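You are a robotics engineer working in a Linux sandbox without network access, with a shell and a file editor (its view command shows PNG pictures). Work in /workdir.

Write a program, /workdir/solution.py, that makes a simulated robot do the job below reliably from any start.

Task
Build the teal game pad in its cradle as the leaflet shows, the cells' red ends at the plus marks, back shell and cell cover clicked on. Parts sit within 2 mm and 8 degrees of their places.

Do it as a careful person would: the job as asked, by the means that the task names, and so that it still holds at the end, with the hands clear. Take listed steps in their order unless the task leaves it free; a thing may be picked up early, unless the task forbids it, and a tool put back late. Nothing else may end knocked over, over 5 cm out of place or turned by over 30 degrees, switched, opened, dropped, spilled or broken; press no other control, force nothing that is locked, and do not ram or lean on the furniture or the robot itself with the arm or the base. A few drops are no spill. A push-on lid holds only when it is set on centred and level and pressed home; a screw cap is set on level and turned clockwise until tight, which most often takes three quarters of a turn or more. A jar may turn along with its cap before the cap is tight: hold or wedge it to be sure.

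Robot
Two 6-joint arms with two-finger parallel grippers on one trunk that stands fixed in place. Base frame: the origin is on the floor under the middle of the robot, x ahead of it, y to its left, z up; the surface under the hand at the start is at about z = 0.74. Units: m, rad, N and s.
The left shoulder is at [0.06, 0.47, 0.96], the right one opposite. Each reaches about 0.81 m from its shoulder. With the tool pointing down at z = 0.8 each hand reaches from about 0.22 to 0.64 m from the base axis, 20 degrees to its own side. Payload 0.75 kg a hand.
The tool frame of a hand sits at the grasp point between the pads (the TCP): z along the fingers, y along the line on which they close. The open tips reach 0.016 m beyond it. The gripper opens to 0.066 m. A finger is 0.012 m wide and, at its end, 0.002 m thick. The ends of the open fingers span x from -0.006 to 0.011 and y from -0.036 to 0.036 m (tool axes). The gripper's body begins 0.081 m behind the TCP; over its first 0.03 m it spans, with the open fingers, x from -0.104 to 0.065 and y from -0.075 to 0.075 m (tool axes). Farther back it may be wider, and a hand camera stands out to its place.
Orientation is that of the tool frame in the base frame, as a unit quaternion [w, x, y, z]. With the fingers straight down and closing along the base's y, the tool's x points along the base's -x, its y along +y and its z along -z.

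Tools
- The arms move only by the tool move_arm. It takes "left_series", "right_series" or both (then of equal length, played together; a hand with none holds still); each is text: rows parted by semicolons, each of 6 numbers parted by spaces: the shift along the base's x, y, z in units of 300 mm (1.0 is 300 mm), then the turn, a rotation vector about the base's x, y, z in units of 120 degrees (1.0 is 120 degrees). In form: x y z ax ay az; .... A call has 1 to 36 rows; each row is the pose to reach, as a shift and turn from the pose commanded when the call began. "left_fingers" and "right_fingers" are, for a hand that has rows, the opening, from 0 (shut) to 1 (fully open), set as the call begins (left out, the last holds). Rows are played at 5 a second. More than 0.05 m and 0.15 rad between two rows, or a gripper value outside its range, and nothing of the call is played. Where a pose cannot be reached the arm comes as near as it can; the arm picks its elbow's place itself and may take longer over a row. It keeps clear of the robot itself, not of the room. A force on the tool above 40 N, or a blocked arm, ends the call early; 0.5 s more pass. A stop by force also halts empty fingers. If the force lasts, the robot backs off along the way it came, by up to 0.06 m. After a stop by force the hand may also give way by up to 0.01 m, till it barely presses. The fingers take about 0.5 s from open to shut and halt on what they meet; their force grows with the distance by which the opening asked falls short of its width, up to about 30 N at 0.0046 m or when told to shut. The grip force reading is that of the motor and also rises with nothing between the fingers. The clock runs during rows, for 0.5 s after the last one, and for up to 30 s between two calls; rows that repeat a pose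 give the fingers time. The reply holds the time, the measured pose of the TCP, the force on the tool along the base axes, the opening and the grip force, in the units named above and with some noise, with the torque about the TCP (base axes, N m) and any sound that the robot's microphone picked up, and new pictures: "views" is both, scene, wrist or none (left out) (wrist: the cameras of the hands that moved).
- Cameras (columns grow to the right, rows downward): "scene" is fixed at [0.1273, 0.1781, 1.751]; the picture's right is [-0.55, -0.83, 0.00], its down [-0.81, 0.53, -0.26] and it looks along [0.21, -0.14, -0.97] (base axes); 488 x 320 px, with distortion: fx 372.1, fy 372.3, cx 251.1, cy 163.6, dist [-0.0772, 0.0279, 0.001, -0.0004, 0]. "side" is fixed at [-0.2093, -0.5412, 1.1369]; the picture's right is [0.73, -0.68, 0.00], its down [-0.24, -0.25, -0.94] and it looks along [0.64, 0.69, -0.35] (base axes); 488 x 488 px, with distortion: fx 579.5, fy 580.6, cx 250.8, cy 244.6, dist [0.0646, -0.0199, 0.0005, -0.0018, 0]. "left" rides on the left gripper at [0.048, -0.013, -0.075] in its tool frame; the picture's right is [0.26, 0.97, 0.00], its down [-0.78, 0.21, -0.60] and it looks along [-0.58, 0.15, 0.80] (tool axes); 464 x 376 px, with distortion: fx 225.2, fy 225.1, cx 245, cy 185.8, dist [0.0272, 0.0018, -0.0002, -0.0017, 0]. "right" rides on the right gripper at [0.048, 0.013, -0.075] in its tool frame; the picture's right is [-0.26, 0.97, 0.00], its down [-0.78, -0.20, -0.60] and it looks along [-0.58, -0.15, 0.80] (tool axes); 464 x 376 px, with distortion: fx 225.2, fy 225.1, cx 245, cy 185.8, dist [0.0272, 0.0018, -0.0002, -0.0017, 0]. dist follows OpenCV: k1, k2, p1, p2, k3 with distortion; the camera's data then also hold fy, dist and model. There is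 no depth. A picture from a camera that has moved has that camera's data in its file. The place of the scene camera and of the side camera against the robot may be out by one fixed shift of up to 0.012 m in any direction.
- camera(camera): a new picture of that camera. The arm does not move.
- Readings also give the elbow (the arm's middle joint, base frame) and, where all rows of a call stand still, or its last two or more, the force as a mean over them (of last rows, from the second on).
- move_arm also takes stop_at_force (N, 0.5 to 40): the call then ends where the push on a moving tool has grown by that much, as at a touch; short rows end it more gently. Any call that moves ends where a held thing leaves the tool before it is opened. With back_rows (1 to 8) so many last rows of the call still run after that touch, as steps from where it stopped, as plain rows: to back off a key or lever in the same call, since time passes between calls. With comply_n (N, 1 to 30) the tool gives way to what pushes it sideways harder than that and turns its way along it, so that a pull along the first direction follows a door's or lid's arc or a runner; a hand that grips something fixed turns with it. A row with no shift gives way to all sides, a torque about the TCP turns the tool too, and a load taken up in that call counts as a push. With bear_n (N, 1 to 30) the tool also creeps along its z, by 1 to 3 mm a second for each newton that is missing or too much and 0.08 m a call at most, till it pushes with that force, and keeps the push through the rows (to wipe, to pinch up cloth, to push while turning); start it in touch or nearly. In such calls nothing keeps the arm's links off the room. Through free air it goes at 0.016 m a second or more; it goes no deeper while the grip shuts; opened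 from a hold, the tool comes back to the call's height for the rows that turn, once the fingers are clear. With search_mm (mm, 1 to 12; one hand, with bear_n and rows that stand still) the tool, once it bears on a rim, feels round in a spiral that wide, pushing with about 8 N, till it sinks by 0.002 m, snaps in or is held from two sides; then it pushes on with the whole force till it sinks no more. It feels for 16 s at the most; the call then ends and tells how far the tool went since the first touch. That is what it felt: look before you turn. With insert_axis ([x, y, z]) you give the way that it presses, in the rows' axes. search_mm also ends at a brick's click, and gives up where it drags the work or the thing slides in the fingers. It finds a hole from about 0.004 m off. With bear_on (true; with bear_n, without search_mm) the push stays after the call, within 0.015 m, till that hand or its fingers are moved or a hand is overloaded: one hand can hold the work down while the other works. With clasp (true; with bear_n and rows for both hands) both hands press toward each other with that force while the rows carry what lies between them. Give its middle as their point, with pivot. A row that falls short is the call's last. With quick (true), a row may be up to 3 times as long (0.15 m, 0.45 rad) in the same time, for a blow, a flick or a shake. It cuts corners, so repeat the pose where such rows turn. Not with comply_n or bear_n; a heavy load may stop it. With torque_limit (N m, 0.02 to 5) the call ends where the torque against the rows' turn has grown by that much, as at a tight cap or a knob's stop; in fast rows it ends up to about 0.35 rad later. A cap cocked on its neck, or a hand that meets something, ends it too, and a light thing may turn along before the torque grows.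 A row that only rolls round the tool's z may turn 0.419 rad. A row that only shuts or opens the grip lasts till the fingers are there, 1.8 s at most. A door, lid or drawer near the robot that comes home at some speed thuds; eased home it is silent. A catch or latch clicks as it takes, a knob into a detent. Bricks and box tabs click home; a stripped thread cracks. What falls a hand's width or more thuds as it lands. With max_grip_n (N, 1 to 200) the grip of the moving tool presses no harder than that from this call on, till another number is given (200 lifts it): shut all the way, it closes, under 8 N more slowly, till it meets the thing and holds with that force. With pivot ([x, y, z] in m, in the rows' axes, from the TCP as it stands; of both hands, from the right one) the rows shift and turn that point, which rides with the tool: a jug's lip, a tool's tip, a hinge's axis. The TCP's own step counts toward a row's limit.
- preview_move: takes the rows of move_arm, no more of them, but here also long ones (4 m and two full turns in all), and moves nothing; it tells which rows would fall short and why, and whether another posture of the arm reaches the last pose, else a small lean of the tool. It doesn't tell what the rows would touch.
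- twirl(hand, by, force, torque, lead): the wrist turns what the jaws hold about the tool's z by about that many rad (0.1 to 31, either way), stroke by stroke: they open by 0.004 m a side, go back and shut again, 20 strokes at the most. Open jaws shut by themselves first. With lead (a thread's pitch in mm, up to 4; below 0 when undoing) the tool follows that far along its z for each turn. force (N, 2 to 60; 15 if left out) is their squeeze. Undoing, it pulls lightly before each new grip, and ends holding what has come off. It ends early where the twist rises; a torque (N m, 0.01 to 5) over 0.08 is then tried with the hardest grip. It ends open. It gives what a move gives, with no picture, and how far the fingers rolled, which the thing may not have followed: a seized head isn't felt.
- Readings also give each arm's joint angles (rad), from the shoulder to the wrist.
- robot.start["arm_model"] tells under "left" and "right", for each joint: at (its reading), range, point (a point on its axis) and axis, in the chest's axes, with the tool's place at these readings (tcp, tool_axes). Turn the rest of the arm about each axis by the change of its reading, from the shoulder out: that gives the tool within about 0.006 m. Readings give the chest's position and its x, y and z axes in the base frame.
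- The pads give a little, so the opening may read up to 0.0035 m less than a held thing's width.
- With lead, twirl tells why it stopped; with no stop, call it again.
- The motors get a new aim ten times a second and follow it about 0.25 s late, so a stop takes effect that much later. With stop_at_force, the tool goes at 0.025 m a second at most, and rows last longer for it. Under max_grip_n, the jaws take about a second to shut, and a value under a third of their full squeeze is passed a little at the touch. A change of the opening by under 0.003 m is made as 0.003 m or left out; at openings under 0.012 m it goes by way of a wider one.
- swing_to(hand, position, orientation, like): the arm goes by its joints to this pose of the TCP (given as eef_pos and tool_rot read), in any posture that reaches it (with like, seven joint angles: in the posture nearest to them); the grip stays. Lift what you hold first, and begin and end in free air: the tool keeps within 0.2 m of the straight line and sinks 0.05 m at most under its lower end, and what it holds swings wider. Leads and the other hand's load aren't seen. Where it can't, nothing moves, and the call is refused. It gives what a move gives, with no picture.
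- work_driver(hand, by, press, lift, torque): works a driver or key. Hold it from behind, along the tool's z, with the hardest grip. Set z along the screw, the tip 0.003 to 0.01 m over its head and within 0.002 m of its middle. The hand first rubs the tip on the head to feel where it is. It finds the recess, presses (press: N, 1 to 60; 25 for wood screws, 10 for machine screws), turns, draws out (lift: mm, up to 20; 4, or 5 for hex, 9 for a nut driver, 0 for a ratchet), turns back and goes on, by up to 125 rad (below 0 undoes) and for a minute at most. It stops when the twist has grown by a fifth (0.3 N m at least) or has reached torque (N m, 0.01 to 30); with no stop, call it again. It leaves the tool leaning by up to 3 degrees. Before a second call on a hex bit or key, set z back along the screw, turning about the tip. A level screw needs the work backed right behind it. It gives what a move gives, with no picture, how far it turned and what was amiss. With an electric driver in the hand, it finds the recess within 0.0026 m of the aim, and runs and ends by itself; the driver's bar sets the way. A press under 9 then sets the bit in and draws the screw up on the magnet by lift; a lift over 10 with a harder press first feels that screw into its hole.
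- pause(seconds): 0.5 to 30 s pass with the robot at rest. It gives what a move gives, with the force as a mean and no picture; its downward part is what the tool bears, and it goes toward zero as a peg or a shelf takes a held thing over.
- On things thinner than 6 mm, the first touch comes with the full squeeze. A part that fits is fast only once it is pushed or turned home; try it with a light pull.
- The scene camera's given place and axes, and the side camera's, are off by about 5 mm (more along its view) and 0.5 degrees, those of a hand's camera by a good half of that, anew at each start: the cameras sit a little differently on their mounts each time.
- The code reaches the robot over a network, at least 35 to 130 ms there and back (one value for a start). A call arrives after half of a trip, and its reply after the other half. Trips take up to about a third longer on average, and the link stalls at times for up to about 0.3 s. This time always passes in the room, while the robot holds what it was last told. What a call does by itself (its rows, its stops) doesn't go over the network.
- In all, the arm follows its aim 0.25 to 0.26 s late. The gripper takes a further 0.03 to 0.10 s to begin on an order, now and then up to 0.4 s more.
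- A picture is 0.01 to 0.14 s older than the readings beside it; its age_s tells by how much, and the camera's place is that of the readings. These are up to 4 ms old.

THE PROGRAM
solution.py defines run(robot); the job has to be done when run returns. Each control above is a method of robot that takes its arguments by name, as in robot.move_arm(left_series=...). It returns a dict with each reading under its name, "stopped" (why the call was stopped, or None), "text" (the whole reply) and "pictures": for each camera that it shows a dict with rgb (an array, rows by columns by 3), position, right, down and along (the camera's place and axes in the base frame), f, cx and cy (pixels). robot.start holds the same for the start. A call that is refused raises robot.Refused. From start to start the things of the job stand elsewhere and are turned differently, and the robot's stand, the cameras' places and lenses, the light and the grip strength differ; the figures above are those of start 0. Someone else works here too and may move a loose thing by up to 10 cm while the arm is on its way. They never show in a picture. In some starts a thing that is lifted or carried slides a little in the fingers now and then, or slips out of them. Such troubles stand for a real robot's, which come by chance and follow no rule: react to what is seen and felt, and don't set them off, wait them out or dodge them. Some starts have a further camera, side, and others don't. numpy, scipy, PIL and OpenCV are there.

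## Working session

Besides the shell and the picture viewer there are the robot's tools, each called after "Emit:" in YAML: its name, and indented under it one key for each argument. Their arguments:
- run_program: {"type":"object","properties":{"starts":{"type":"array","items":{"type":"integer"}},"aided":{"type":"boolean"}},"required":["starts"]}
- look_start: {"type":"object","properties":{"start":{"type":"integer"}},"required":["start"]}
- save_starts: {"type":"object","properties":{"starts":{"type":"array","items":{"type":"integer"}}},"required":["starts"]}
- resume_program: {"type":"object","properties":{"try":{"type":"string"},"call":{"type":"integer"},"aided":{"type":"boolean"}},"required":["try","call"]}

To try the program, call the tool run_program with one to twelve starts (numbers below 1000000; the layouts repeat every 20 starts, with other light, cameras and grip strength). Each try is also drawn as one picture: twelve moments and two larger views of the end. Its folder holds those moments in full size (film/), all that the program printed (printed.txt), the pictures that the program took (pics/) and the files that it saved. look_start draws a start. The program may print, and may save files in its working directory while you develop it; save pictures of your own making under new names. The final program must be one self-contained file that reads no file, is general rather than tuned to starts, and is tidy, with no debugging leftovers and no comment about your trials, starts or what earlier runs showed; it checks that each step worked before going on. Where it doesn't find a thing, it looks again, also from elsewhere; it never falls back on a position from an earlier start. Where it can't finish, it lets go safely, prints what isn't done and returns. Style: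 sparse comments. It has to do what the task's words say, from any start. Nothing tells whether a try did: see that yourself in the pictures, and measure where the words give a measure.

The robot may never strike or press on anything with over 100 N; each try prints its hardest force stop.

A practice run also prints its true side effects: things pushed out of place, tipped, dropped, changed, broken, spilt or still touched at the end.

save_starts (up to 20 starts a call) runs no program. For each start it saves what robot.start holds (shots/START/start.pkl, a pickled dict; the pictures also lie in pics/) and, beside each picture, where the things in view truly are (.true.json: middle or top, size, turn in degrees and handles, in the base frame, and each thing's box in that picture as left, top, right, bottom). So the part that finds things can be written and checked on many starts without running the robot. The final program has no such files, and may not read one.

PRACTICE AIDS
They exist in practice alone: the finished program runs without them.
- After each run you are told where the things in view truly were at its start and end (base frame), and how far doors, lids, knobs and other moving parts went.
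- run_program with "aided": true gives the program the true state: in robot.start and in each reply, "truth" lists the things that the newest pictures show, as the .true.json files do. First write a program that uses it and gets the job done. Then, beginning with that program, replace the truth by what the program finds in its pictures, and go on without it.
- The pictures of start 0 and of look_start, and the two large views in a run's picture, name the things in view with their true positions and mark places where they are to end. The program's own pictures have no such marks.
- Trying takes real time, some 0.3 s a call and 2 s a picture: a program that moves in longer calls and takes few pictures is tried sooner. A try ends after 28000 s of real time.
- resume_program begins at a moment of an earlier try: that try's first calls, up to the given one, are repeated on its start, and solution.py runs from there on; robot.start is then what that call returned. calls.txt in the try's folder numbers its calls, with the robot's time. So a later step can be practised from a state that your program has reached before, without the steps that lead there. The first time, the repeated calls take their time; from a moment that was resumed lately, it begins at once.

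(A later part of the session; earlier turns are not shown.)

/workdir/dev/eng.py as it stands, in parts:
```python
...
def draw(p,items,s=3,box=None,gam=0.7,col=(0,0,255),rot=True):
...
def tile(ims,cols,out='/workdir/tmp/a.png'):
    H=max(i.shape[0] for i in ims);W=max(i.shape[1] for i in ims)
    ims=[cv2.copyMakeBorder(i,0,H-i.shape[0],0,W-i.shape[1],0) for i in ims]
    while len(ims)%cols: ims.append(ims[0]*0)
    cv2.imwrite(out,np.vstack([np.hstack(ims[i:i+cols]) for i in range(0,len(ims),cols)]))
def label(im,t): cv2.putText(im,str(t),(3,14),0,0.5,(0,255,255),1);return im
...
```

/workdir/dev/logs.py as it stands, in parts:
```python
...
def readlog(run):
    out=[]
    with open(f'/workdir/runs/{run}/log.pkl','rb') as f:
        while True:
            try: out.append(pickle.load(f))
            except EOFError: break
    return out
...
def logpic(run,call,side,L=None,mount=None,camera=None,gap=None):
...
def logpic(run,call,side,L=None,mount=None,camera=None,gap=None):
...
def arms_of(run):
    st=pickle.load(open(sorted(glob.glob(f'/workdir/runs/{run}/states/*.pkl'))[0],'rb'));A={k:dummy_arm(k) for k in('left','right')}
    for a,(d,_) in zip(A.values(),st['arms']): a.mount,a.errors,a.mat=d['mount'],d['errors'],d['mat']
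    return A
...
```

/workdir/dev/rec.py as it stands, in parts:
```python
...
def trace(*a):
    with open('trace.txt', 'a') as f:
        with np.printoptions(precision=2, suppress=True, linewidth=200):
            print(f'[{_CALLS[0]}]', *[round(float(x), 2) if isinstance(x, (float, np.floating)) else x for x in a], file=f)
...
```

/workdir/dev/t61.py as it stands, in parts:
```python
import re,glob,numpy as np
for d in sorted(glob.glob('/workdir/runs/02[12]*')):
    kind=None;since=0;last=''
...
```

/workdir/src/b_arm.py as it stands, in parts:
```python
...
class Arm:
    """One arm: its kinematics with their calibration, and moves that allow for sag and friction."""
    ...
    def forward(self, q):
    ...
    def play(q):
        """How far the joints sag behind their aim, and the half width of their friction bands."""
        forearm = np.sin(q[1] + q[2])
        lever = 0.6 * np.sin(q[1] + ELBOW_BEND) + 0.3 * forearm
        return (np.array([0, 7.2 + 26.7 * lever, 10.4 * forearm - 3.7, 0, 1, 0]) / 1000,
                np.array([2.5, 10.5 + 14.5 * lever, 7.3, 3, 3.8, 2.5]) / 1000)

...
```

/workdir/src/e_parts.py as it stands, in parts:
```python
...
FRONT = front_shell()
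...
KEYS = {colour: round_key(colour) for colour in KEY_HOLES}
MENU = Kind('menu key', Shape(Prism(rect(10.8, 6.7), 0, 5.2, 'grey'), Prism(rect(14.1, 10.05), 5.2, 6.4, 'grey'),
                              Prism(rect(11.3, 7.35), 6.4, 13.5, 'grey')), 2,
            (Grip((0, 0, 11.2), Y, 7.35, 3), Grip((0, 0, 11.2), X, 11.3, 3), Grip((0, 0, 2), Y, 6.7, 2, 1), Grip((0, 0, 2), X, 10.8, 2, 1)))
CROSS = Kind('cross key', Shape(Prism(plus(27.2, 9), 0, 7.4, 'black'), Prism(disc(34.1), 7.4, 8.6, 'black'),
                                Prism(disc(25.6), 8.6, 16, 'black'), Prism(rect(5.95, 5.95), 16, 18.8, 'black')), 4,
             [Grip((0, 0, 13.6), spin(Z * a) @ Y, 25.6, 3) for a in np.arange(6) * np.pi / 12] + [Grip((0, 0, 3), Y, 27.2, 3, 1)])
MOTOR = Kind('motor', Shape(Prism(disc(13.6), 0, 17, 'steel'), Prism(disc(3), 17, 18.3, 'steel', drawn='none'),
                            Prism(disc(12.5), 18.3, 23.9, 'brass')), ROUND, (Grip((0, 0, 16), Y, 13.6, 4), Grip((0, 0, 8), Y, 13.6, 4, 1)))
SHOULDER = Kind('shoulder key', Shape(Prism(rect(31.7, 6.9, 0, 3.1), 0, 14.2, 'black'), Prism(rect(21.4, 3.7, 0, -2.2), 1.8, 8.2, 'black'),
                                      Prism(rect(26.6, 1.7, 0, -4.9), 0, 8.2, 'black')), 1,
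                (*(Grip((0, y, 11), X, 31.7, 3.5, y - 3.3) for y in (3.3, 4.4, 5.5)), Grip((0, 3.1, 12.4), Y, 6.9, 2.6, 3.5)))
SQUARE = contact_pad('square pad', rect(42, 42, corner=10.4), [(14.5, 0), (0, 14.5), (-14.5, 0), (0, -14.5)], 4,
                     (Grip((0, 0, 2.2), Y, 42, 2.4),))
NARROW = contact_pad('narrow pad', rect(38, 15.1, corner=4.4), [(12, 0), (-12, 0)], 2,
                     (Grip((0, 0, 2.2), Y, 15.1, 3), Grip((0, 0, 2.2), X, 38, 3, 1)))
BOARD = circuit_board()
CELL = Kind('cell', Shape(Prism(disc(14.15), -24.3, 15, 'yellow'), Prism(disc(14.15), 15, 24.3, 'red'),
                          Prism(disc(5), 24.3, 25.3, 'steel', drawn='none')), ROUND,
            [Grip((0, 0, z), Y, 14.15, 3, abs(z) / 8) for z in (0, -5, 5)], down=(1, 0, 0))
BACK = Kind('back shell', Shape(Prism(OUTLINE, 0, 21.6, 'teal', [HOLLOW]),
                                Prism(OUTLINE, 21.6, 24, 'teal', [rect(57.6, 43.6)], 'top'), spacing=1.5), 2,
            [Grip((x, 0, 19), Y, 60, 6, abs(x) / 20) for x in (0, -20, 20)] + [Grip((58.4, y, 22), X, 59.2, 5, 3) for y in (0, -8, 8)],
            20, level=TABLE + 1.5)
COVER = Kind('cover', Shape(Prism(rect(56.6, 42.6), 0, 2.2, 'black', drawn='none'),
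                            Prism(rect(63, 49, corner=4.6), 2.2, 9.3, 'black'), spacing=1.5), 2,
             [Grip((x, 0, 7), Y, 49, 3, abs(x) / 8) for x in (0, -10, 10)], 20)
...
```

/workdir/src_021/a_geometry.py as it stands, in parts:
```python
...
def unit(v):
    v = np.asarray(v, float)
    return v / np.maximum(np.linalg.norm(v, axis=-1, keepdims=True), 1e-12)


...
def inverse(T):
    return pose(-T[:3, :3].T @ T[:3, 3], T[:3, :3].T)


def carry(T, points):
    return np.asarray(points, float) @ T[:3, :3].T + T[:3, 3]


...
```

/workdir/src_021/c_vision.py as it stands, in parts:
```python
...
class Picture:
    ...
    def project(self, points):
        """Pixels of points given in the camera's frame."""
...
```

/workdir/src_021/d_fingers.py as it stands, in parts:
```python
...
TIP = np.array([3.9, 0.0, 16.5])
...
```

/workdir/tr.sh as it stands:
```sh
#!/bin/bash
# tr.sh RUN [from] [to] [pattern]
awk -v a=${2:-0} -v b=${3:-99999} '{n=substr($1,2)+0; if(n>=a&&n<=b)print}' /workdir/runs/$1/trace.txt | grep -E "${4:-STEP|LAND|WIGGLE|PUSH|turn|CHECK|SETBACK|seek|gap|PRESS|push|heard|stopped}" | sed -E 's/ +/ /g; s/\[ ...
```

```bash
cd /workdir && cat > dev/held.py <<'E'
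exec(open('/workdir/dev/logs.py').read())
K={k.name:k for k in [*KEYS.values(),MENU,CROSS,MOTOR,SHOULDER,SQUARE,NARROW,BOARD,CELL,BACK,COVER,FRONT]}
ims=[]
for run,c in eval(sys.argv[1]):
    L=readlog(run)
    S=[l for l in L if l['what']=='sight' and l['call']==c and l['kind']!='front shell']
    p=logpic(run,c,S[0]['side'],L,S[0]['mount'],S[0]['camera'])
    tip=p.project(carry(inverse(S[0]['mount']),TIP))-(0,12);half=np.array((40,40))
    best=max(S,key=lambda l:l['support'])
    for l in (None,S[0],best):
        items=[] if l is None else [(K[l['kind']].shape,inverse(p.pose)@l['pose'])]
        ims.append(label(draw(p,items,3,np.r_[tip-half,tip+half],.6),f"{run[-2:]} {c} "+('' if l is None else f"{l['support']:.2f} n{l['count']}")))
tile(ims,6)
E
python dev/held.py "[('022_start48',159),('022_start48',177),('022_start48',307),('022_start48',323),('021_start43',199),('022_start47',86),('021_start45',75),('021_start44',158)]"
```

```text
(no output)
```

View /workdir/tmp/a.png

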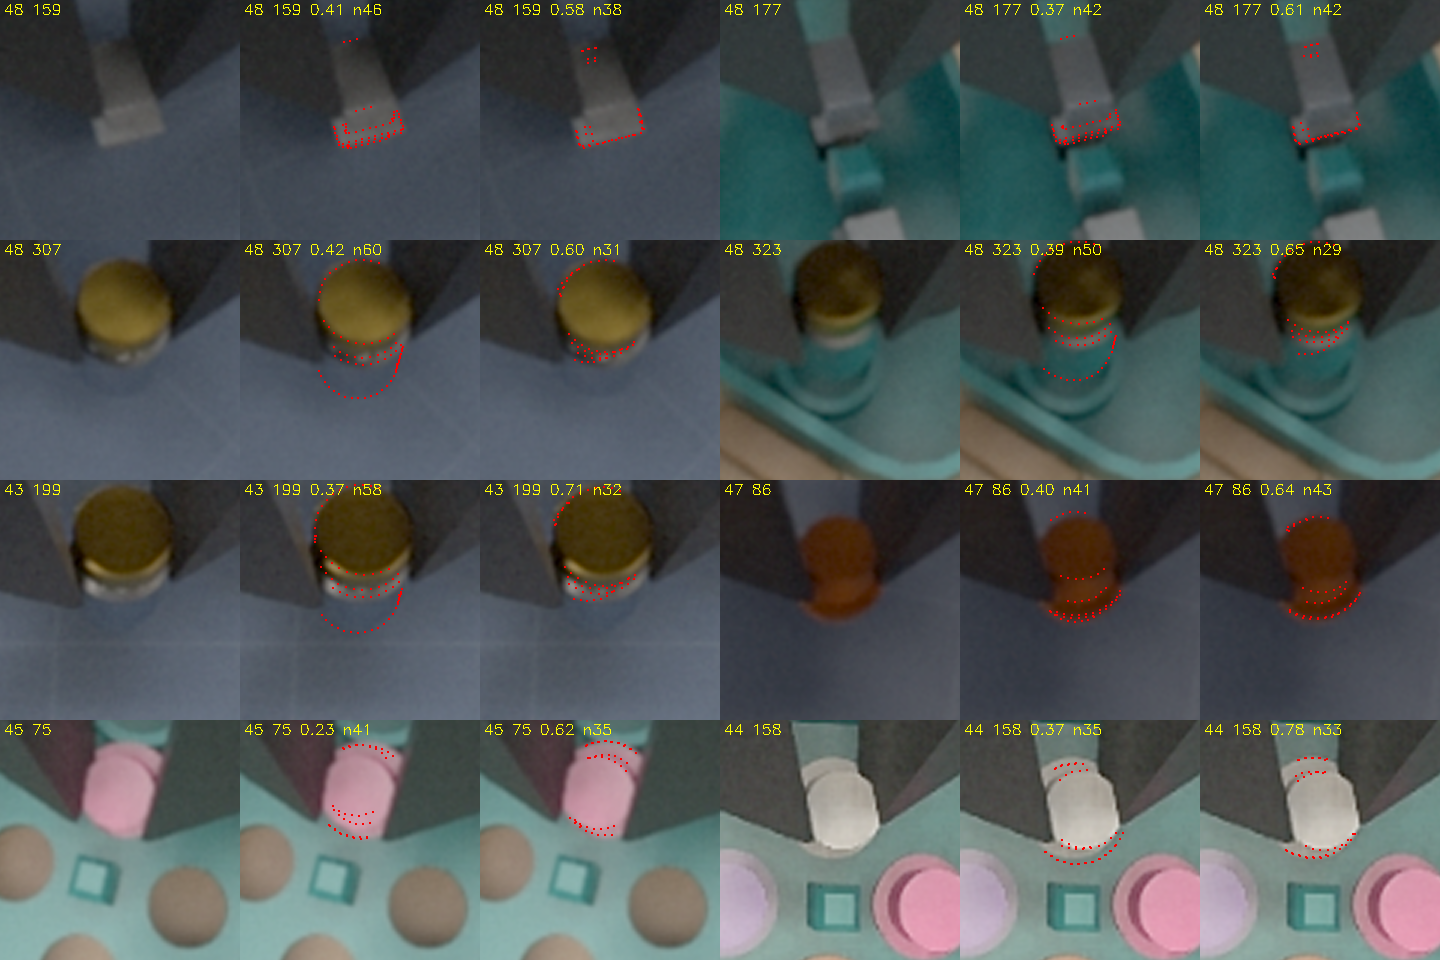

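```bash
cd /workdir && grep -l search_mm dev/*.py runs/*/calls.txt 2>/dev/null | head; cat dev/logs.py; sed -n 1,60p dev/eng.py; cat dev/t55.py
```

```text
dev/x1.py
dev/x5.py
exec(open('/workdir/dev/eng.py').read())
def readlog(run):
    out=[]
    with open(f'/workdir/runs/{run}/log.pkl','rb') as f:
        while True:
            try: out.append(pickle.load(f))
            except EOFError: break
    return out
def dummy_arm(side):
    a=Arm.__new__(Arm);a.side=side;a.sign=-1 if side=='left' else 1;a.shoulder=np.array([60.0, -470.0 * a.sign, 960.0]);a.errors=np.zeros(6)
    along = unit([-0.577, -0.1528 * a.sign, 0.8024]);right = unit(np.cross(along, Z))
    a.nominal_mount = pose((48.2, 12.7 * a.sign, -74.7), np.c_[right, np.cross(along, right), along]);a.mount=a.nominal_mount
    return a
def logpic(run,call,side,L=None,mount=None,camera=None,gap=None):
    c=[l for l in L if l['what']=='call' and l['call']==call][0]
    s=dict(c['reply']['pictures'][side]);n=sum(1 for l in L if l['what']=='call' and l['call']<=call and side in (l['reply'].get('pictures') or {}))
    files=sorted(glob.glob(f'/workdir/runs/{run}/pics/*_{side}.png'),key=lambda f:int(f.split('/')[-1].split('_')[0]))
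    if not files[0].split('/')[-1].startswith('000'): n-=1
    s['rgb']=cv2.imread(files[n])[:,:,::-1].copy()
    p=Picture(s);p.gap=1000*c['reply'][side+'_finger_gap']
    if camera is not None: p.pose=camera
    if mount is not None: mask_fingers(p,mount,p.gap)
    return p
def logpic(run,call,side,L=None,mount=None,camera=None,gap=None):
    c=[l for l in L if l['what']=='call' and l['call']==call][0]
    s=dict(c['reply']['pictures'][side]);n=sum(1 for l in L if l['what']=='call' and l['call']<=call and side in (l['reply'].get('pictures') or {}))
    files=sorted(glob.glob(f'/workdir/runs/{run}/pics/*_{side}.png'),key=lambda f:int(f.split('/')[-1].split('_')[0]))
    n-=0 if side in (L[0]['reply'].get('pictures') or {}) else 1
    s['rgb']=cv2.imread(files[n])[:,:,::-1].copy()
    p=Picture(s);p.gap=1000*c['reply'][side+'_finger_gap']
    if camera is not None: p.pose=camera
    if mount is not None: mask_fingers(p,mount,p.gap)
    return p
def arms_of(run):
    st=pickle.load(open(sorted(glob.glob(f'/workdir/runs/{run}/states/*.pkl'))[0],'rb'));A={k:dummy_arm(k) for k in('left','right')}
    for a,(d,_) in zip(A.values(),st['arms']): a.mount,a.errors,a.mat=d['mount'],d['errors'],d['mat']
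    return A
def posed(run,call,L,A):
    c=[l for l in L if l['what']=='call' and l['call']==call][0];side=next(iter(c['reply']['pictures']));a=A[side]
    p=logpic(run,call,side,L,a.mount);p.arm=a;p.q=a.backward(p.read@inverse(a.nominal_mount));p.pose=a.tool_at(p.q)@a.mount;p.call=call
    return p
import sys,glob,pickle,json,time
for _f in sorted(glob.glob('/workdir/src/*.py')):
    exec(compile(open(_f).read(),_f,'exec'))
def trace(*a): pass
def record(*a): pass
def shown(*a): pass
np.set_printoptions(precision=2,suppress=True,linewidth=200)
def getviews(run):
    out=[]
    for l in pickle.load(open(f'/workdir/runs/{run}/log.pkl','rb')):
        if l['tag']=='view':
            p=Picture(l['r']['pictures'][l['side']]);p.side=l['side'];p.r=l['r'];p.cmd=l['cmd'];p.run=run;p.gap=l['r'][l['side']+'_finger_gap']*1000;out.append(p)
    return out
def loadpic(path):
    c=json.load(open(path.replace('.png','.json')));c['rgb']=cv2.imread(path)[:,:,::-1].copy();return Picture(c)
def draw(p,items,s=3,box=None,gam=0.7,col=(0,0,255),rot=True):
    im=(255*(p.rgb[:,:,::-1]/255.)**gam).astype(np.uint8)
    x0,y0,x1,y1=[int(v) for v in box] if box is not None else (0,0,*p.size)
    M=np.array([[s,0,-s*x0+(s-1)/2],[0,s,-s*y0+(s-1)/2]],float)
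    im=cv2.warpAffine(im,M,(int((x1-x0)*s),int((y1-y0)*s)),flags=cv2.INTER_CUBIC)
    for it in items:
        if isinstance(it,tuple):
            sh,T=it[:2];k=visible_edges(p,sh,T,it[2] if len(it)>2 else ());uv=p.project(carry(T,sh.points[k]))
        else: uv=it
        for u in uv@M[:,:2].T+M[:,2]:
            if 0<=u[0]<im.shape[1]-1 and 0<=u[1]<im.shape[0]-1: im[int(u[1]):int(u[1])+2,int(u[0]):int(u[0])+2]=col
    return im[::-1,::-1].copy() if rot else im
def tile(ims,cols,out='/workdir/tmp/a.png'):
    H=max(i.shape[0] for i in ims);W=max(i.shape[1] for i in ims)
    ims=[cv2.copyMakeBorder(i,0,H-i.shape[0],0,W-i.shape[1],0) for i in ims]
    while len(ims)%cols: ims.append(ims[0]*0)
    cv2.imwrite(out,np.vstack([np.hstack(ims[i:i+cols]) for i in range(0,len(ims),cols)]))
def label(im,t): cv2.putText(im,str(t),(3,14),0,0.5,(0,255,255),1);return im
def darkmask(p):
    s=cv2.GaussianBlur(p.rgb.astype(np.float32),(0,0),1.2);mx=s.max(2);mn=s.min(2)
    m=((mx<np.percentile(mx,90)*0.5)&(mx-mn<0.3*mx+4)).astype(np.uint8)
    m=cv2.morphologyEx(m,cv2.MORPH_OPEN,np.ones((7,7)));p.masked=cv2.dilate(m,np.ones((7,7)))
def simplefit(p,sh,T,spreads=(5,3,2,1.3,1,0.8),others=(),sig=(30,30,30,.2,.2,.2)):
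    T0=T;I=np.diag(1/np.array(sig,float)**2)
    for sp in spreads:
        k=visible_edges(p,sh,T,others)
        if len(k)<8: return T,0,0
        for it in range(3):
            r,w,J=edge_equations(p,T,sh.points[k],sh.tangents[k],sp)
            d=np.zeros(6);e=difference(T0,T)
            for _ in range(3):
                W=w/(1+((r-J@d)/(0.6*sp))**2)**2
                d=np.linalg.solve(J.T@(J*W[:,None])+I,J.T@(W*r)+I@e)
            T=nudged(T,d)
    return T,float((w*(abs(r)<0.7)).mean()),len(k)
_Shape=Shape
_memo={'rec':None,'play':None}
def _along(self,a,b):
    if _memo['play'] is not None: n=next(_memo['play'])
    else:
        n=max(1,round(np.linalg.norm(b-a)/self.spacing))
        if _memo['rec'] is not None: _memo['rec'].append(n)
    return a+(b-a)*((np.arange(n)+0.5)/n)[:,None]
Shape._along=_along
def parjac(mk,par,free):
exec(open('/workdir/dev/logs.py').read())
import re,time
K={k.name:k for k in [*KEYS.values(),MENU,CROSS,MOTOR,SHOULDER,SQUARE,NARROW,BOARD,CELL,BACK,COVER,FRONT,CRADLE]}
np.set_printoptions(precision=1,suppress=True,linewidth=200)
def groups(run):
    out=[]
    for l in open(f'/workdir/runs/{run}/trace.txt'):
        m=re.match(r'\[(\d+)\] +CHECK (.*?) (\d\.\d+)',l)
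        if m:
            c=int(m[1])
            if out and out[-1][0]==m[2] and c-out[-1][1][-1]<=3: out[-1][1].append(c)
            else: out.append((m[2],[c]))
    return [g for g in out if len(g[1])>1]
for run in sys.argv[1:]:
    L=readlog(run);A=arms_of(run)
    sts=sorted(int(f.split('/')[-1][:-4]) for f in glob.glob(f'/workdir/runs/{run}/states/*.pkl'))
    for name,calls in groups(run):
        st=pickle.load(open(f'/workdir/runs/{run}/states/{max(s for s in sts if s<calls[0])}.pkl','rb'))
        kind=K[name];done=[s for n,T,s,*_ in st['things'] if s is not None]
        F=st['things'][0][1]
        things=[Thing(K[n],F@loc,None,loc) for n,T,s,loc,_ in st['things'] if loc is not None]
        step=[s for i,s in enumerate(STEPS) if s.kind is kind and i not in done][0]
        base=[t for t in things if t.kind is step.base][0]
        views=[]
        for c in calls:
            v=posed(run,c,L,A);views.append(v)
        balance(views,st['mat'])
        for v in views:
            s=[l for l in L if l['what']=='sight' and l['call']==v.call and l['kind']==base.kind.name][-1]
            v.pose=base.pose@inverse(s['pose'])@s['camera']
        goal=F@step.seat;th=Thing(kind,goal);t0=time.time()
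        print(run,name,calls,'rays',[np.round(unit(th.middle-v.pose[:3,3])[:2],2) for v in views])
        for rise in (0,step.stroke/2,step.stroke):
            f=examine(views,kind,lifted(goal,rise),screens(things,th),3,5)
            print('   ',rise,round(f.score,2),both(F[:3,:3]).T@difference(f.thing.pose,goal)*[1,1,1,57,57,57],[round(s.support,2) for s in f.sightings],[round(paint(v,kind.shape,f.thing.pose,screens(things,th)),2) for v in views])
        print('   t',round(time.time()-t0,1))
```

```bash
cd /workdir && W=170 ./tr.sh 022_start54 49 95 "STEP|see|gap|held|seek|SETB"; echo; W=170 ./tr.sh 022_start47 69 92 "STEP|see|gap|held|seek|SETB"; echo;  W=170 ./tr.sh 022_start50 86 116 "STEP|see|gap|held|seek|SETB"
```

```text
[49] STEP pink key right 7.76 relay lean 6.08 6.0 [408.33 -296.26 746.13] width 10.9 True at [0.22 0. 9.91]
[50] see 0.49 90 [-0.18 -0.54 0.01 -0.01 -0.01 0.]
[51] see 0.44 102 [0.13 0.19 0.07 0.07 0.02 -0.]
[52] see 0.42 102 [-0.33 -0.1 -0.05 -0.05 -0.02 0.]
[53] see 0.45 104 [0.31 -0.28 -0.05 -0.02 0.02 0.]
[54] gap 9.5 10.9 33.0 miss [-1.41 -0.6 -1.01 -0.06 -0.4 0.04]
[55] held 0.52 35 [-0.68 -0.22 -0.4 -0.03 0.79 -0.]
[56] held 0.47 40 [1.8 -0.07 0.42 -0.01 7.15 -0.]
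[60] STEP pink key left 4.16 seat lean 12.0 11.99 [362.32 29.02 747.25] width 10.9 True at [-0.25 0. 10.83]
[62] see 0.28 96 [-10.34 -4.86 0.01 0. 0.01 0.]
[62] SETBACK the pink key is not where it was
[65] seek pink key 60 0.35@[347. 22. 746.] up1.00
[71] seek pink key 170 0.35@[347. 23. 746.] up1.00
[88] seek pink key 999 0.51@[346. 22. 746.] up-0.26
[88] STEP pink key left inf seat lean 104.85 0.11 [345.94 21.94 746.22] width 10.9 True at [0. 0. 9.]
[88] SETBACK the pink key cannot be reached
[91] seek pink key 60 0.45@[345. 23. 748.] up-0.29
[91] STEP pink key left inf seat lean 106.86 0.11 [344.56 22.92 748.26] width 10.9 True at [0. 0. 9.]
[91] SETBACK the pink key cannot be reached
[94] seek pink key 60 0.46@[345. 23. 748.] up-0.29
[94] STEP pink key left inf seat lean 107.01 0.11 [344.53 22.96 748.1] width 10.9 True at [0. 0. 9.]
[94] SETBACK the pink key cannot be reached

[69] STEP orange key right 6.53 relay lean 6.01 6.0 [422.41 -171.77 747.34] width 10.9 True at [-0.22 0. 9.91]
[71] see 0.02 101 [7.26 -6.17 0.01 0. 0. -0.]
[71] SETBACK the orange key is not where it was
[74] seek orange key 60
[80] seek orange key 170 0.72@[334. -177. 748.] up1.00
[80] STEP orange key right 7.72 relay lean 1.62 0.0 [334.12 -176.64 748.18] width 10.9 True at [0. 0. 9.9]
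[81] see 0.52 101 [-1.28 -0.47 -0.05 0.02 -0.02 -0.]
[82] see 0.49 103 [0.21 0.25 0.01 -0.02 -0.04 0.]
[83] see 0.46 104 [-0.33 -0.27 -0.12 0.03 -0. -0.]
[84] see 0.46 105 [0.15 -0.04 0.05 0. -0. 0.]
[85] gap 9.2 10.9 28.9 miss [-0.27 0.23 0.41 -0.07 -0.07 -0.36]
[86] held 0.64 43 [-1.93 0.11 -1.02 0.04 -13.47 0.01]
[87] held 0.52 37 [1.17 0.12 -1.78 0.02 2.86 0.01]
[91] STEP orange key left 3.14 seat lean 12.0 12.2 [372.05 -38.31 747.25] width 10.9 True at [-0.25 0. 10.83]

[86] STEP orange key right 6.93 relay lean 5.9 6.0 [596.03 -231.64 748.12] width 10.9 True at [0.22 0. 9.91]
[88] see 0.78 96 [-0.51 0.42 0.1 0.02 0. -0.]
[89] see 0.71 95 [0.23 -0.22 0.05 0.02 0.03 -0.]
[90] see 0.78 97 [0.34 -0.05 -0.05 0.06 -0.04 -0.]
[91] see 0.75 100 [-0.08 0.03 0.1 0. -0.04 0.]
[92] see 0.72 89 [-0.18 0.15 -0.05 -0.06 -0.01 0.]
[93] see 0.77 90 [-0.12 -0.21 -0.01 0.03 0.04 -0.]
[94] see 0.74 96 [0.2 -0.05 0.01 -0.05 -0.02 0.]
[95] see 0.71 99 [-0.38 0.09 0.01 0.05 0.04 -0.]
[96] gap 9.5 10.9 32.8 miss [1.57 0.04 -0.96 0.08 0.18 -0.02]
[97] held 0.64 45 [0.25 0.05 0.13 -0.04 0.27 -0.]
[99] held 0.71 44 [0.04 -0.27 -0.03 -0.06 0.18 -0.01]
[103] STEP orange key left 3.17 seat lean 12.0 12.14 [356.4 1.03 747.25] width 10.9 True at [-0.25 0. 10.83]
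[105] see 0.06 94 [0.73 1.4 -0. 0. -0.01 -0.]
[105] SETBACK the orange key is not where it was
[108] seek orange key 60 0.00@[385. -54. 748.] up1.00
[114] seek orange key 170 0.79@[385. -54. 748.] up1.00
[114] STEP orange key left 3.89 seat lean 11.99 12.14 [384.86 -54.44 748.23] width 10.9 True at [-0.25 0. 10.83]
[115] see 0.78 93 [0.3 -0.48 0.07 -0.02 -0.06 0.]
[116] see 0.8 92 [-0.47 0.24 0.13 -0.01 0.01 -0.]
```

```bash
cd /workdir && python dev/show.py 022_start54 "[53,55,56,57,58,59,60,62,63,64,65,89]" "s=2,half=(90,75),cols=4,gam=.6,plain=True"; grep -E "^ *(5[4-9]|6[0-2]) " runs/022_start54/calls.txt | cut -c1-200
```

```text
54 198.7 s move_arm
55 200.2 s move_arm
56 207.4 s move_arm
57 209.3 s move_arm
58 210.4 s move_arm
59 211.8 s move_arm
60 213.9 s move_arm
61 220.4 s move_arm
62 227.2 s move_arm
```

View /workdir/tmp/a.png

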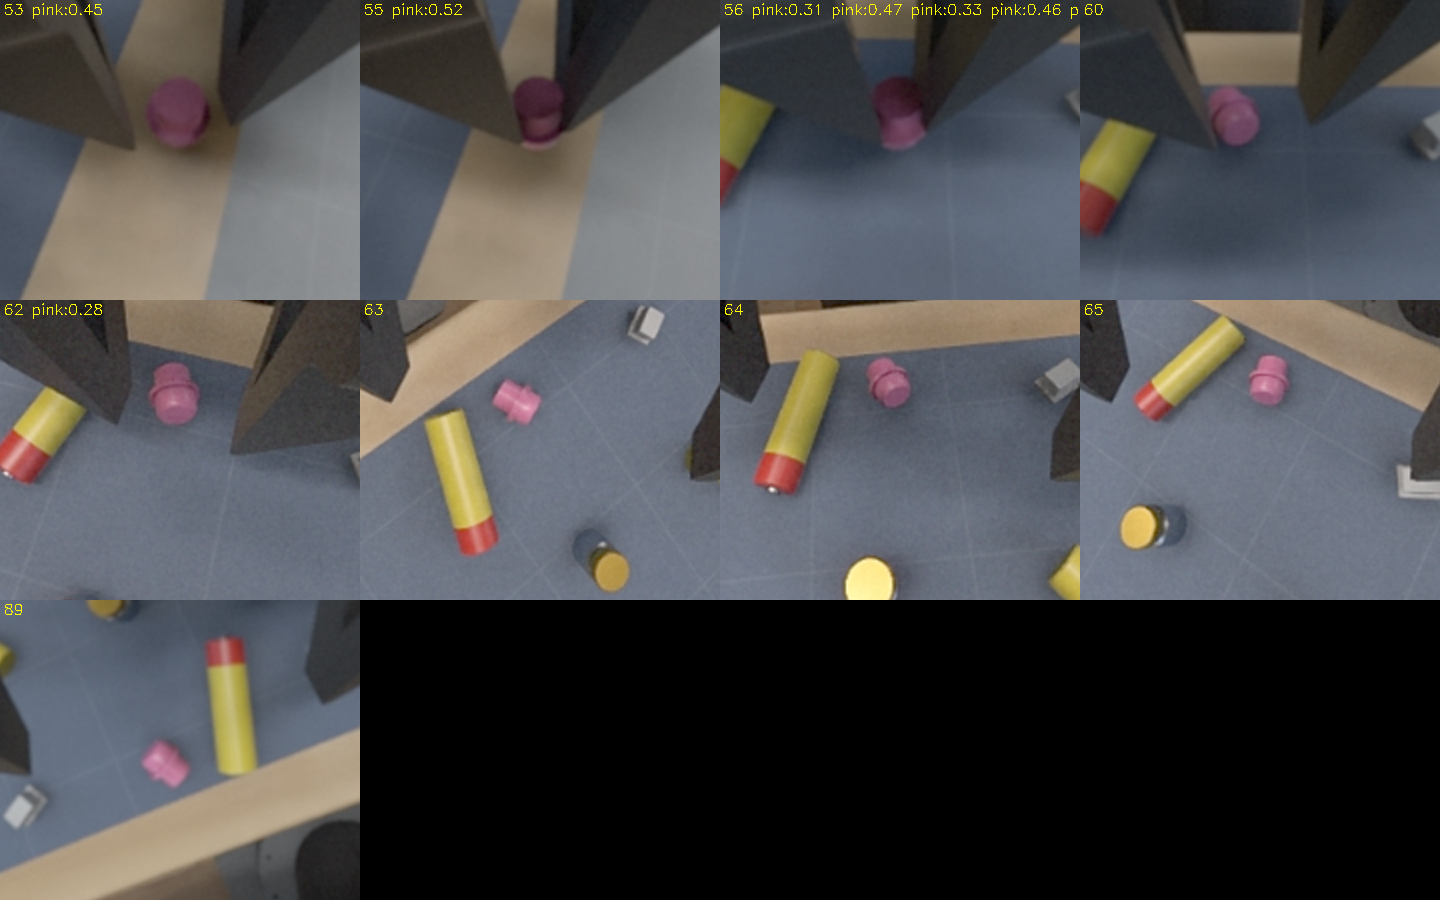

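```bash
cd /workdir && cat > dev/t62.py <<'E'
exec(open('/workdir/dev/logs.py').read())
import re
for d in sorted(glob.glob('/workdir/runs/02[12]*')):
    run=d.split('/')[-1];L=readlog(run);A=arms_of(run)
    F={l['call']:l for l in L if l['what']=='follow'};C={l['call']:l for l in L if l['what']=='call'}
    lines=open(d+'/trace.txt').read().split('\n')
    for i,l in enumerate(lines):
        m=re.match(r'\[(\d+)\] STEP (.*?) (left|right) \S+ relay',l)
        if not m: continue
        nxt=[k for k in range(i+1,len(lines)) if 'STEP' in lines[k] or 'SETBACK' in lines[k] or 'seek' in lines[k]]
        if not nxt: continue
        H=[int(re.match(r'\[(\d+)',x)[1]) for x in lines[i:nxt[0]] if ' held ' in x]
        if len(H)<2: continue
        c=H[-1];a=A[m[3]]
        try:
            f0,f1,f2=F[c],F[c+1],F[c+2]
        except KeyError: continue
        T=lambda q:a.forward(q+f1['errors'])
        out=unit((T(f1['q'])[:3,3]-a.shoulder)*(1,1,0));ax=np.c_[out,np.cross(Z,out),Z]
        see=[x for x in lines[nxt[0]:nxt[0]+4] if ' see ' in x]
        print(run[-6:],c,m[2][:8],'hover',(T(f0['q'])-T(f0['path'][-1]))[:3,3]@ax,'down',(T(f1['q'])-T(f1['path'][-1]))[:3,3]@ax,'F',(f1['force']-f0['force'])@ax,'up',(T(f2['q'])-T(f1['q']))[:3,3]@ax,'next',re.sub(' +',' ',see[0])[10:32] if see else '')
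E
python dev/t62.py | sed -E 's/ +/ /g; s/\[ /[/g'
```

```text
art302 224 back she hover [0.98 -1.45 4. ] down [1.28 2.39 3.91] F [-3.86 -0.15 3.4 ] up [-1.19 0.59 0.59] next 0.63 375 [-0.09 -0.31 
art304 107 shoulder hover [0.2 0.86 -0.69] down [-0.17 -1.13 -0.12] F [-2.28 0.56 -0.3 ] up [-2.79 -0.13 -0.18] next 0.52 120 [-2.46 -3.94 
art304 161 board hover [0.13 0.15 0.52] down [0.1 0.17 0.55] F [-7.57 0.6 1.7 ] up [0. 0. 0.] next 0.77 367 [-2.39 1.23 -
art304 254 back she hover [0.79 0.22 3.25] down [0.41 -0.77 3.91] F [-2.34 0.57 8.7 ] up [-2.06 -0.03 1.23] next 0.77 373 [-1.67 -1.11 
art313 123 shoulder hover [-2.17 1.46 -3. ] down [2.12 -0.37 -0.45] F [-9.95 -0.04 -0.6 ] up [0.69 -0.95 3.02] next 0.54 158 [2.83 2.4 -0
tart43 299 square p hover [-2.74 -0.54 -3.63] down [1.05 -0.24 1.15] F [-5.88 0.21 -0.8 ] up [1.48 0.21 1.42] next 0.82 326 [0.7 -2.39 -
tart44 73 orange k hover [-2.1 -0.87 0.77] down [1.55 0.64 1.92] F [-8.12 -0.67 2.3 ] up [-1.71 0.87 0.68] next .81 92 [-2. -1.26 0.02
tart44 304 shoulder hover [-0.47 -0.43 0.6 ] down [1.64 2.65 0.7 ] F [-9.77 -1.13 1.8 ] up [-0.73 -0.11 1.78] next 0.56 123 [2.28 -1.18 
tart44 433 square p hover [-0.04 -0.68 -0.83] down [-1. 1.6 1.44] F [-3.12 -0.63 5.9 ] up [-1.8 0.47 0.01] next 0.86 351 [-2.01 3.5 0.
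tart44 493 board hover [1.31 -0.67 4.68] down [0.68 1.35 0.21] F [-5.28 -0.15 2.6 ] up [-0.92 0.23 -0.43] next 0.82 375 [-1.92 1.42 -
tart44 621 back she hover [-0.09 3.05 3.9 ] down [0.98 0.4 4.05] F [-9.41 0.88 2.4 ] up [-0.72 -0.98 -1.27] next 0.76 388 [-2.5 -0.13 2
tart45 87 orange k hover [-1.56 0.32 -1.07] down [1.58 0.08 -0.18] F [-10.97 0.51 0.5 ] up [-0.54 -0.54 1.36] next .68 94 [-0.5 -1.87 0.0
tart45 160 white ke hover [-2.29 0.94 -2.02] down [-0.72 0. 0.45] F [-7.04 0.43 -0.1 ] up [-0.13 0.04 -0.52] next 0.71 90 [0.74 0.8 0.2
tart45 300 shoulder hover [-0.24 1.08 0.38] down [1.93 0.44 1. ] F [-2.24 0.21 -1. ] up [-0.71 0.26 0.42] next 0.62 148 [3.02 0.15 -
tart45 354 shoulder hover [-1.57 -0.85 -1.42] down [1.11 0.76 0.39] F [-9.44 -0.04 -0.3 ] up [0.13 0.92 1.06] next 0.45 125 [-1.22 0.03 0
tart47 87 orange k hover [-1.72 1.7 -2.37] down [2.45 -0.62 5.25] F [-10.01 0.96 3.5 ] up [-0.87 0.09 0.04] next .75 90 [-1.78 0.24 0.0
tart47 148 white ke hover [-0.26 2.61 -0.63] down [1.7 -0.71 2.18] F [-6.55 0.66 0.3 ] up [0.49 -0.26 1.73] next 0.74 89 [-0.24 -1.11 0
tart47 217 menu key hover [-1.21 0.41 -0.82] down [1.96 -0.31 1.53] F [-7.41 1.32 1.5 ] up [0.74 -0.5 0.5 ] next 0.82 90 [1. 0.08 0.06
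tart47 368 shoulder hover [-0.68 -0.01 -1.66] down [-0.43 0.19 0.54] F [-7.97 -0.62 -0.8 ] up [-0.39 -0.88 0.01] next 0.59 152 [0.54 -0.64 
tart47 411 shoulder hover [-0.79 0.79 -1.79] down [0.2 0.37 -0.14] F [-6.26 0.19 0.1 ] up [-0.13 0.62 0.94] next 0.58 149 [1.17 -0.61 
tart49 56 pink key hover [-0.17 0.79 -1.54] down [1.19 0.31 1.27] F [-7.25 0.37 0.8 ] up [-0.83 -0.08 0.76] next .69 97 [-0.81 -0.6 0.0
tart49 151 menu key hover [-0.94 -0.23 -0.81] down [3. 1.03 2.56] F [-10.99 -0.72 3.2 ] up [-1.8 -0.02 -0.03] next 0.74 98 [-1.37 -1.97 -
tart49 185 menu key hover [-1.82 0.86 -1.95] down [2.84 -0.47 2.16] F [-3.53 -0.2 1.2 ] up [-0.83 -0.18 -0.16] next 0.69 103 [0.81 -0.91 
tart50 56 pink key hover [-0.59 -0.64 0.11] down [1.49 1.12 0.74] F [-10.21 -0.78 -1.7 ] up [-2.14 -0.04 0.41] next .82 89 [-0.72 -3.19 0.
tart50 99 orange k hover [-0.96 -0.78 1.27] down [1.07 0.04 0.39] F [-8.79 -1.18 0.4 ] up [-1.13 -0.1 0.48] next 0.06 94 [0.73 1.4 -0.
tart50 156 purple k hover [-2.36 2.47 -2.35] down [1.49 0.44 0.3 ] F [-6.8 0.76 -0.6 ] up [0.7 -1.27 0.87] next 0.7 94 [1.94 -1.22 -0
tart50 186 white ke hover [-0.48 -0.19 0.5 ] down [1.4 -0.38 0.91] F [-9.18 0.19 0.4 ] up [-1.41 0.09 -0.07] next 0.81 90 [-1.18 -1.54 0
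tart50 221 menu key hover [0.01 1.04 0.4 ] down [0.76 -0.15 1.44] F [-4.2 -0.23 5. ] up [-1. -0.02 -0.02] next 0.83 90 [-0.82 -1.7 0.
tart50 260 menu key hover [-0.93 1.6 0.22] down [-1.18 0.38 0.89] F [-7.75 -0.19 2.6 ] up [-1.32 -0.72 1.11] next 0.68 74 [-0.58 -3.04 -
tart50 423 shoulder hover [-0.96 0.55 -0.67] down [1.28 0.14 1.66] F [-6.22 0.07 1. ] up [-0.66 -1. 0.33] next 0.59 139 [0.48 -1.65 
tart53 58 pink key hover [0.14 0.71 -1.26] down [1.33 0.84 1.18] F [-0.63 0.78 1.6 ] up [-1.19 0.01 0.07] next .78 90 [-0.42 -1.25 0.
tart53 89 orange k hover [-1.66 -0.63 -1.67] down [0.64 0.15 0.7 ] F [-7.97 -1.54 -0.1 ] up [-0.08 0.59 0.96] next .79 93 [-1.03 0.28 0.0
tart53 133 purple k hover [1.16 1.04 1.87] down [0.1 -0.14 -0.38] F [1.69 1.44 1.6 ] up [-1.37 -0.45 0.02] next 0.71 95 [0.23 -1.79 -
tart53 169 white ke hover [-0.99 -1.28 -1.04] down [1.23 -0.72 0.74] F [-7.66 -0.73 -1.5 ] up [-1.64 -0.49 0.57] next 0.8 90 [-1.63 -1.19 0.
tart53 199 menu key hover [-1.41 0.07 -0.85] down [0.55 -0.6 -0.88] F [-7.96 -0.08 -0.4 ] up [0.56 -0.53 1.06] next 0.78 108 [0.21 0.28 -
tart53 245 menu key hover [-2.91 0.55 -2.05] down [1.13 1. -0.12] F [-8.21 0.14 -0.6 ] up [0.87 0. 3.19] next 0.78 94 [0.07 2.4 -0.
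tart53 390 shoulder hover [-2.12 0.6 -3.46] down [0.23 0.81 -0.26] F [2.7 0.52 0.8 ] up [0. 0. -0.] next 0.56 126 [0.91 -0.47 
tart54 56 pink key hover [0.16 0.31 -0.31] down [-0.69 -0.95 0.15] F [-12.67 -0.29 -1.2 ] up [1.84 0. 4.94] next .28 96 [-10.34 -4.86 0
```

```bash
cd /workdir && cat > dev/t63.py <<'E'
exec(open('/workdir/dev/logs.py').read())
for d in sorted(glob.glob('/workdir/runs/02[12]*')):
    run=d.split('/')[-1];L=readlog(run)
    for side in ('left','right'):
        F=[l for l in L if l['what']=='follow' and l['side']==side]
        rows=[]
        for a,b in zip(F,F[1:]):
            if not b['free'] or b['call']-a['call']>2: continue
            P=np.vstack([a['q'],b['path']])
            lead=np.zeros(6);sag,band=Arm.play(P[-1])
            for p,q in zip(P,P[1:]): lead=np.clip(lead+10*(q-p)/band,-1,1)
            rows.append(np.r_[lead,(b['q']-P[-1])*1000,band*1000,np.linalg.norm(P[-1]-P[0])])
        R=np.array(rows)
        if len(R)<20: continue
        out=[]
        for j in (0,1,2,3,4):
            u,dn=R[:,j]>.9,R[:,j]<-.9
            out.append(f"q{j}: {(np.median(R[u,6+j])-np.median(R[dn,6+j]))/2:5.1f}/{1.48*np.median(abs(R[u|dn,6+j]-np.median(R[u|dn,6+j]))):3.1f}")
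        print(run[-6:],side[0],len(R),' '.join(out),'band',R[:,12:17].mean(0).round(1))
E
python dev/t63.py
```

```text
art302 l 101 q0:  -0.0/1.9 q1:  -0.6/4.0 q2:   1.7/6.7 q3:   0.2/3.4 q4:   1.8/5.0 band [ 2.5 21.1  7.3  3.   3.8]
art302 r 45 q0:   0.9/2.0 q1:   2.3/4.5 q2:   0.3/6.1 q3:  -0.4/3.4 q4:   1.9/7.4 band [ 2.5 20.4  7.3  3.   3.8]
art304 l 75 q0:   0.4/1.6 q1:  -0.2/3.4 q2:   0.9/5.7 q3:   0.5/2.6 q4:   1.8/6.0 band [ 2.5 20.8  7.3  3.   3.8]
art304 r 89 q0:  -0.1/1.2 q1:  -0.0/3.1 q2:   1.0/5.8 q3:   0.7/3.8 q4:   0.3/5.2 band [ 2.5 20.7  7.3  3.   3.8]
art313 l 110 q0:   0.1/2.4 q1:  -0.4/4.1 q2:   1.4/7.3 q3:   0.2/3.9 q4:   2.2/6.2 band [ 2.5 20.7  7.3  3.   3.8]
art313 r 80 q0:  -0.4/2.1 q1:   1.0/3.9 q2:   2.6/6.3 q3:   1.4/3.9 q4:   0.6/4.7 band [ 2.5 19.9  7.3  3.   3.8]
tart43 l 89 q0:  -0.1/1.0 q1:   1.9/3.7 q2:   4.0/7.8 q3:   0.3/3.8 q4:   1.9/6.4 band [ 2.5 21.5  7.3  3.   3.8]
tart43 r 181 q0:  -0.1/1.3 q1:  -0.2/2.8 q2:   2.3/5.9 q3:   0.5/3.2 q4:   2.0/5.4 band [ 2.5 21.2  7.3  3.   3.8]
tart44 l 154 q0:   0.2/2.0 q1:  -1.4/4.6 q2:   1.1/7.5 q3:   1.7/4.4 q4:   1.7/6.5 band [ 2.5 21.   7.3  3.   3.8]
tart44 r 241 q0:  -0.3/2.1 q1:  -0.3/5.0 q2:  -0.5/8.1 q3:   1.0/3.7 q4:   1.3/6.2 band [ 2.5 21.   7.3  3.   3.8]
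tart45 l 148 q0:   0.7/1.7 q1:   0.5/3.8 q2:   2.4/5.9 q3:   0.6/4.0 q4:   1.3/5.9 band [ 2.5 21.6  7.3  3.   3.8]
tart45 r 104 q0:   0.2/1.5 q1:   1.1/3.7 q2:   2.5/7.5 q3:   0.2/3.4 q4:   1.2/6.7 band [ 2.5 20.8  7.3  3.   3.8]
tart47 l 168 q0:  -0.0/1.6 q1:   0.5/3.6 q2:   3.6/8.6 q3:  -0.2/4.0 q4:   1.1/7.0 band [ 2.5 21.2  7.3  3.   3.8]
tart47 r 142 q0:   0.6/2.4 q1:   1.7/3.7 q2:   0.6/7.7 q3:   1.4/3.5 q4:   1.4/6.7 band [ 2.5 19.9  7.3  3.   3.8]
tart48 l 91 q0:  -0.2/1.2 q1:   1.4/3.5 q2:   2.1/6.2 q3:   0.9/2.6 q4:  -0.6/4.4 band [ 2.5 20.6  7.3  3.   3.8]
tart48 r 242 q0:   0.6/1.5 q1:   0.5/2.8 q2:   0.9/5.0 q3:   0.8/3.0 q4:   0.8/4.9 band [ 2.5 20.9  7.3  3.   3.8]
tart49 l 156 q0:   0.1/1.9 q1:   0.9/4.5 q2:   3.0/6.7 q3:   0.5/3.6 q4:   0.2/6.2 band [ 2.5 20.5  7.3  3.   3.8]
tart49 r 107 q0:   0.2/2.1 q1:   1.7/4.9 q2:   2.0/6.7 q3:   1.3/3.5 q4:   1.8/5.2 band [ 2.5 20.3  7.3  3.   3.8]
tart50 l 150 q0:   0.1/1.2 q1:   1.5/3.3 q2:   3.8/7.0 q3:   1.0/3.6 q4:   2.7/6.7 band [ 2.5 21.6  7.3  3.   3.8]
tart50 r 107 q0:  -0.3/1.3 q1:  -1.4/3.7 q2:   2.9/6.7 q3:   0.7/3.7 q4:   1.8/6.2 band [ 2.5 20.8  7.3  3.   3.8]
tart53 l 138 q0:  -0.2/1.4 q1:   0.5/3.5 q2:   3.1/6.7 q3:   0.8/3.7 q4:  -0.3/5.8 band [ 2.5 21.3  7.3  3.   3.8]
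tart53 r 140 q0:  -0.2/1.4 q1:   1.3/3.3 q2:   2.9/6.3 q3:   1.3/3.8 q4:   0.1/5.2 band [ 2.5 20.6  7.3  3.   3.8]
tart54 l 36 q0:   0.6/1.7 q1:   0.8/2.6 q2:   0.2/5.6 q3:   0.5/3.8 q4:  -0.4/5.2 band [ 2.5 20.3  7.3  3.   3.8]
tart54 r 42 q0:   0.9/1.9 q1:  -0.1/2.9 q2:  -0.5/5.6 q3:   1.8/4.3 q4:   0.7/5.0 band [ 2.5 20.1  7.3  3.   3.8]
```

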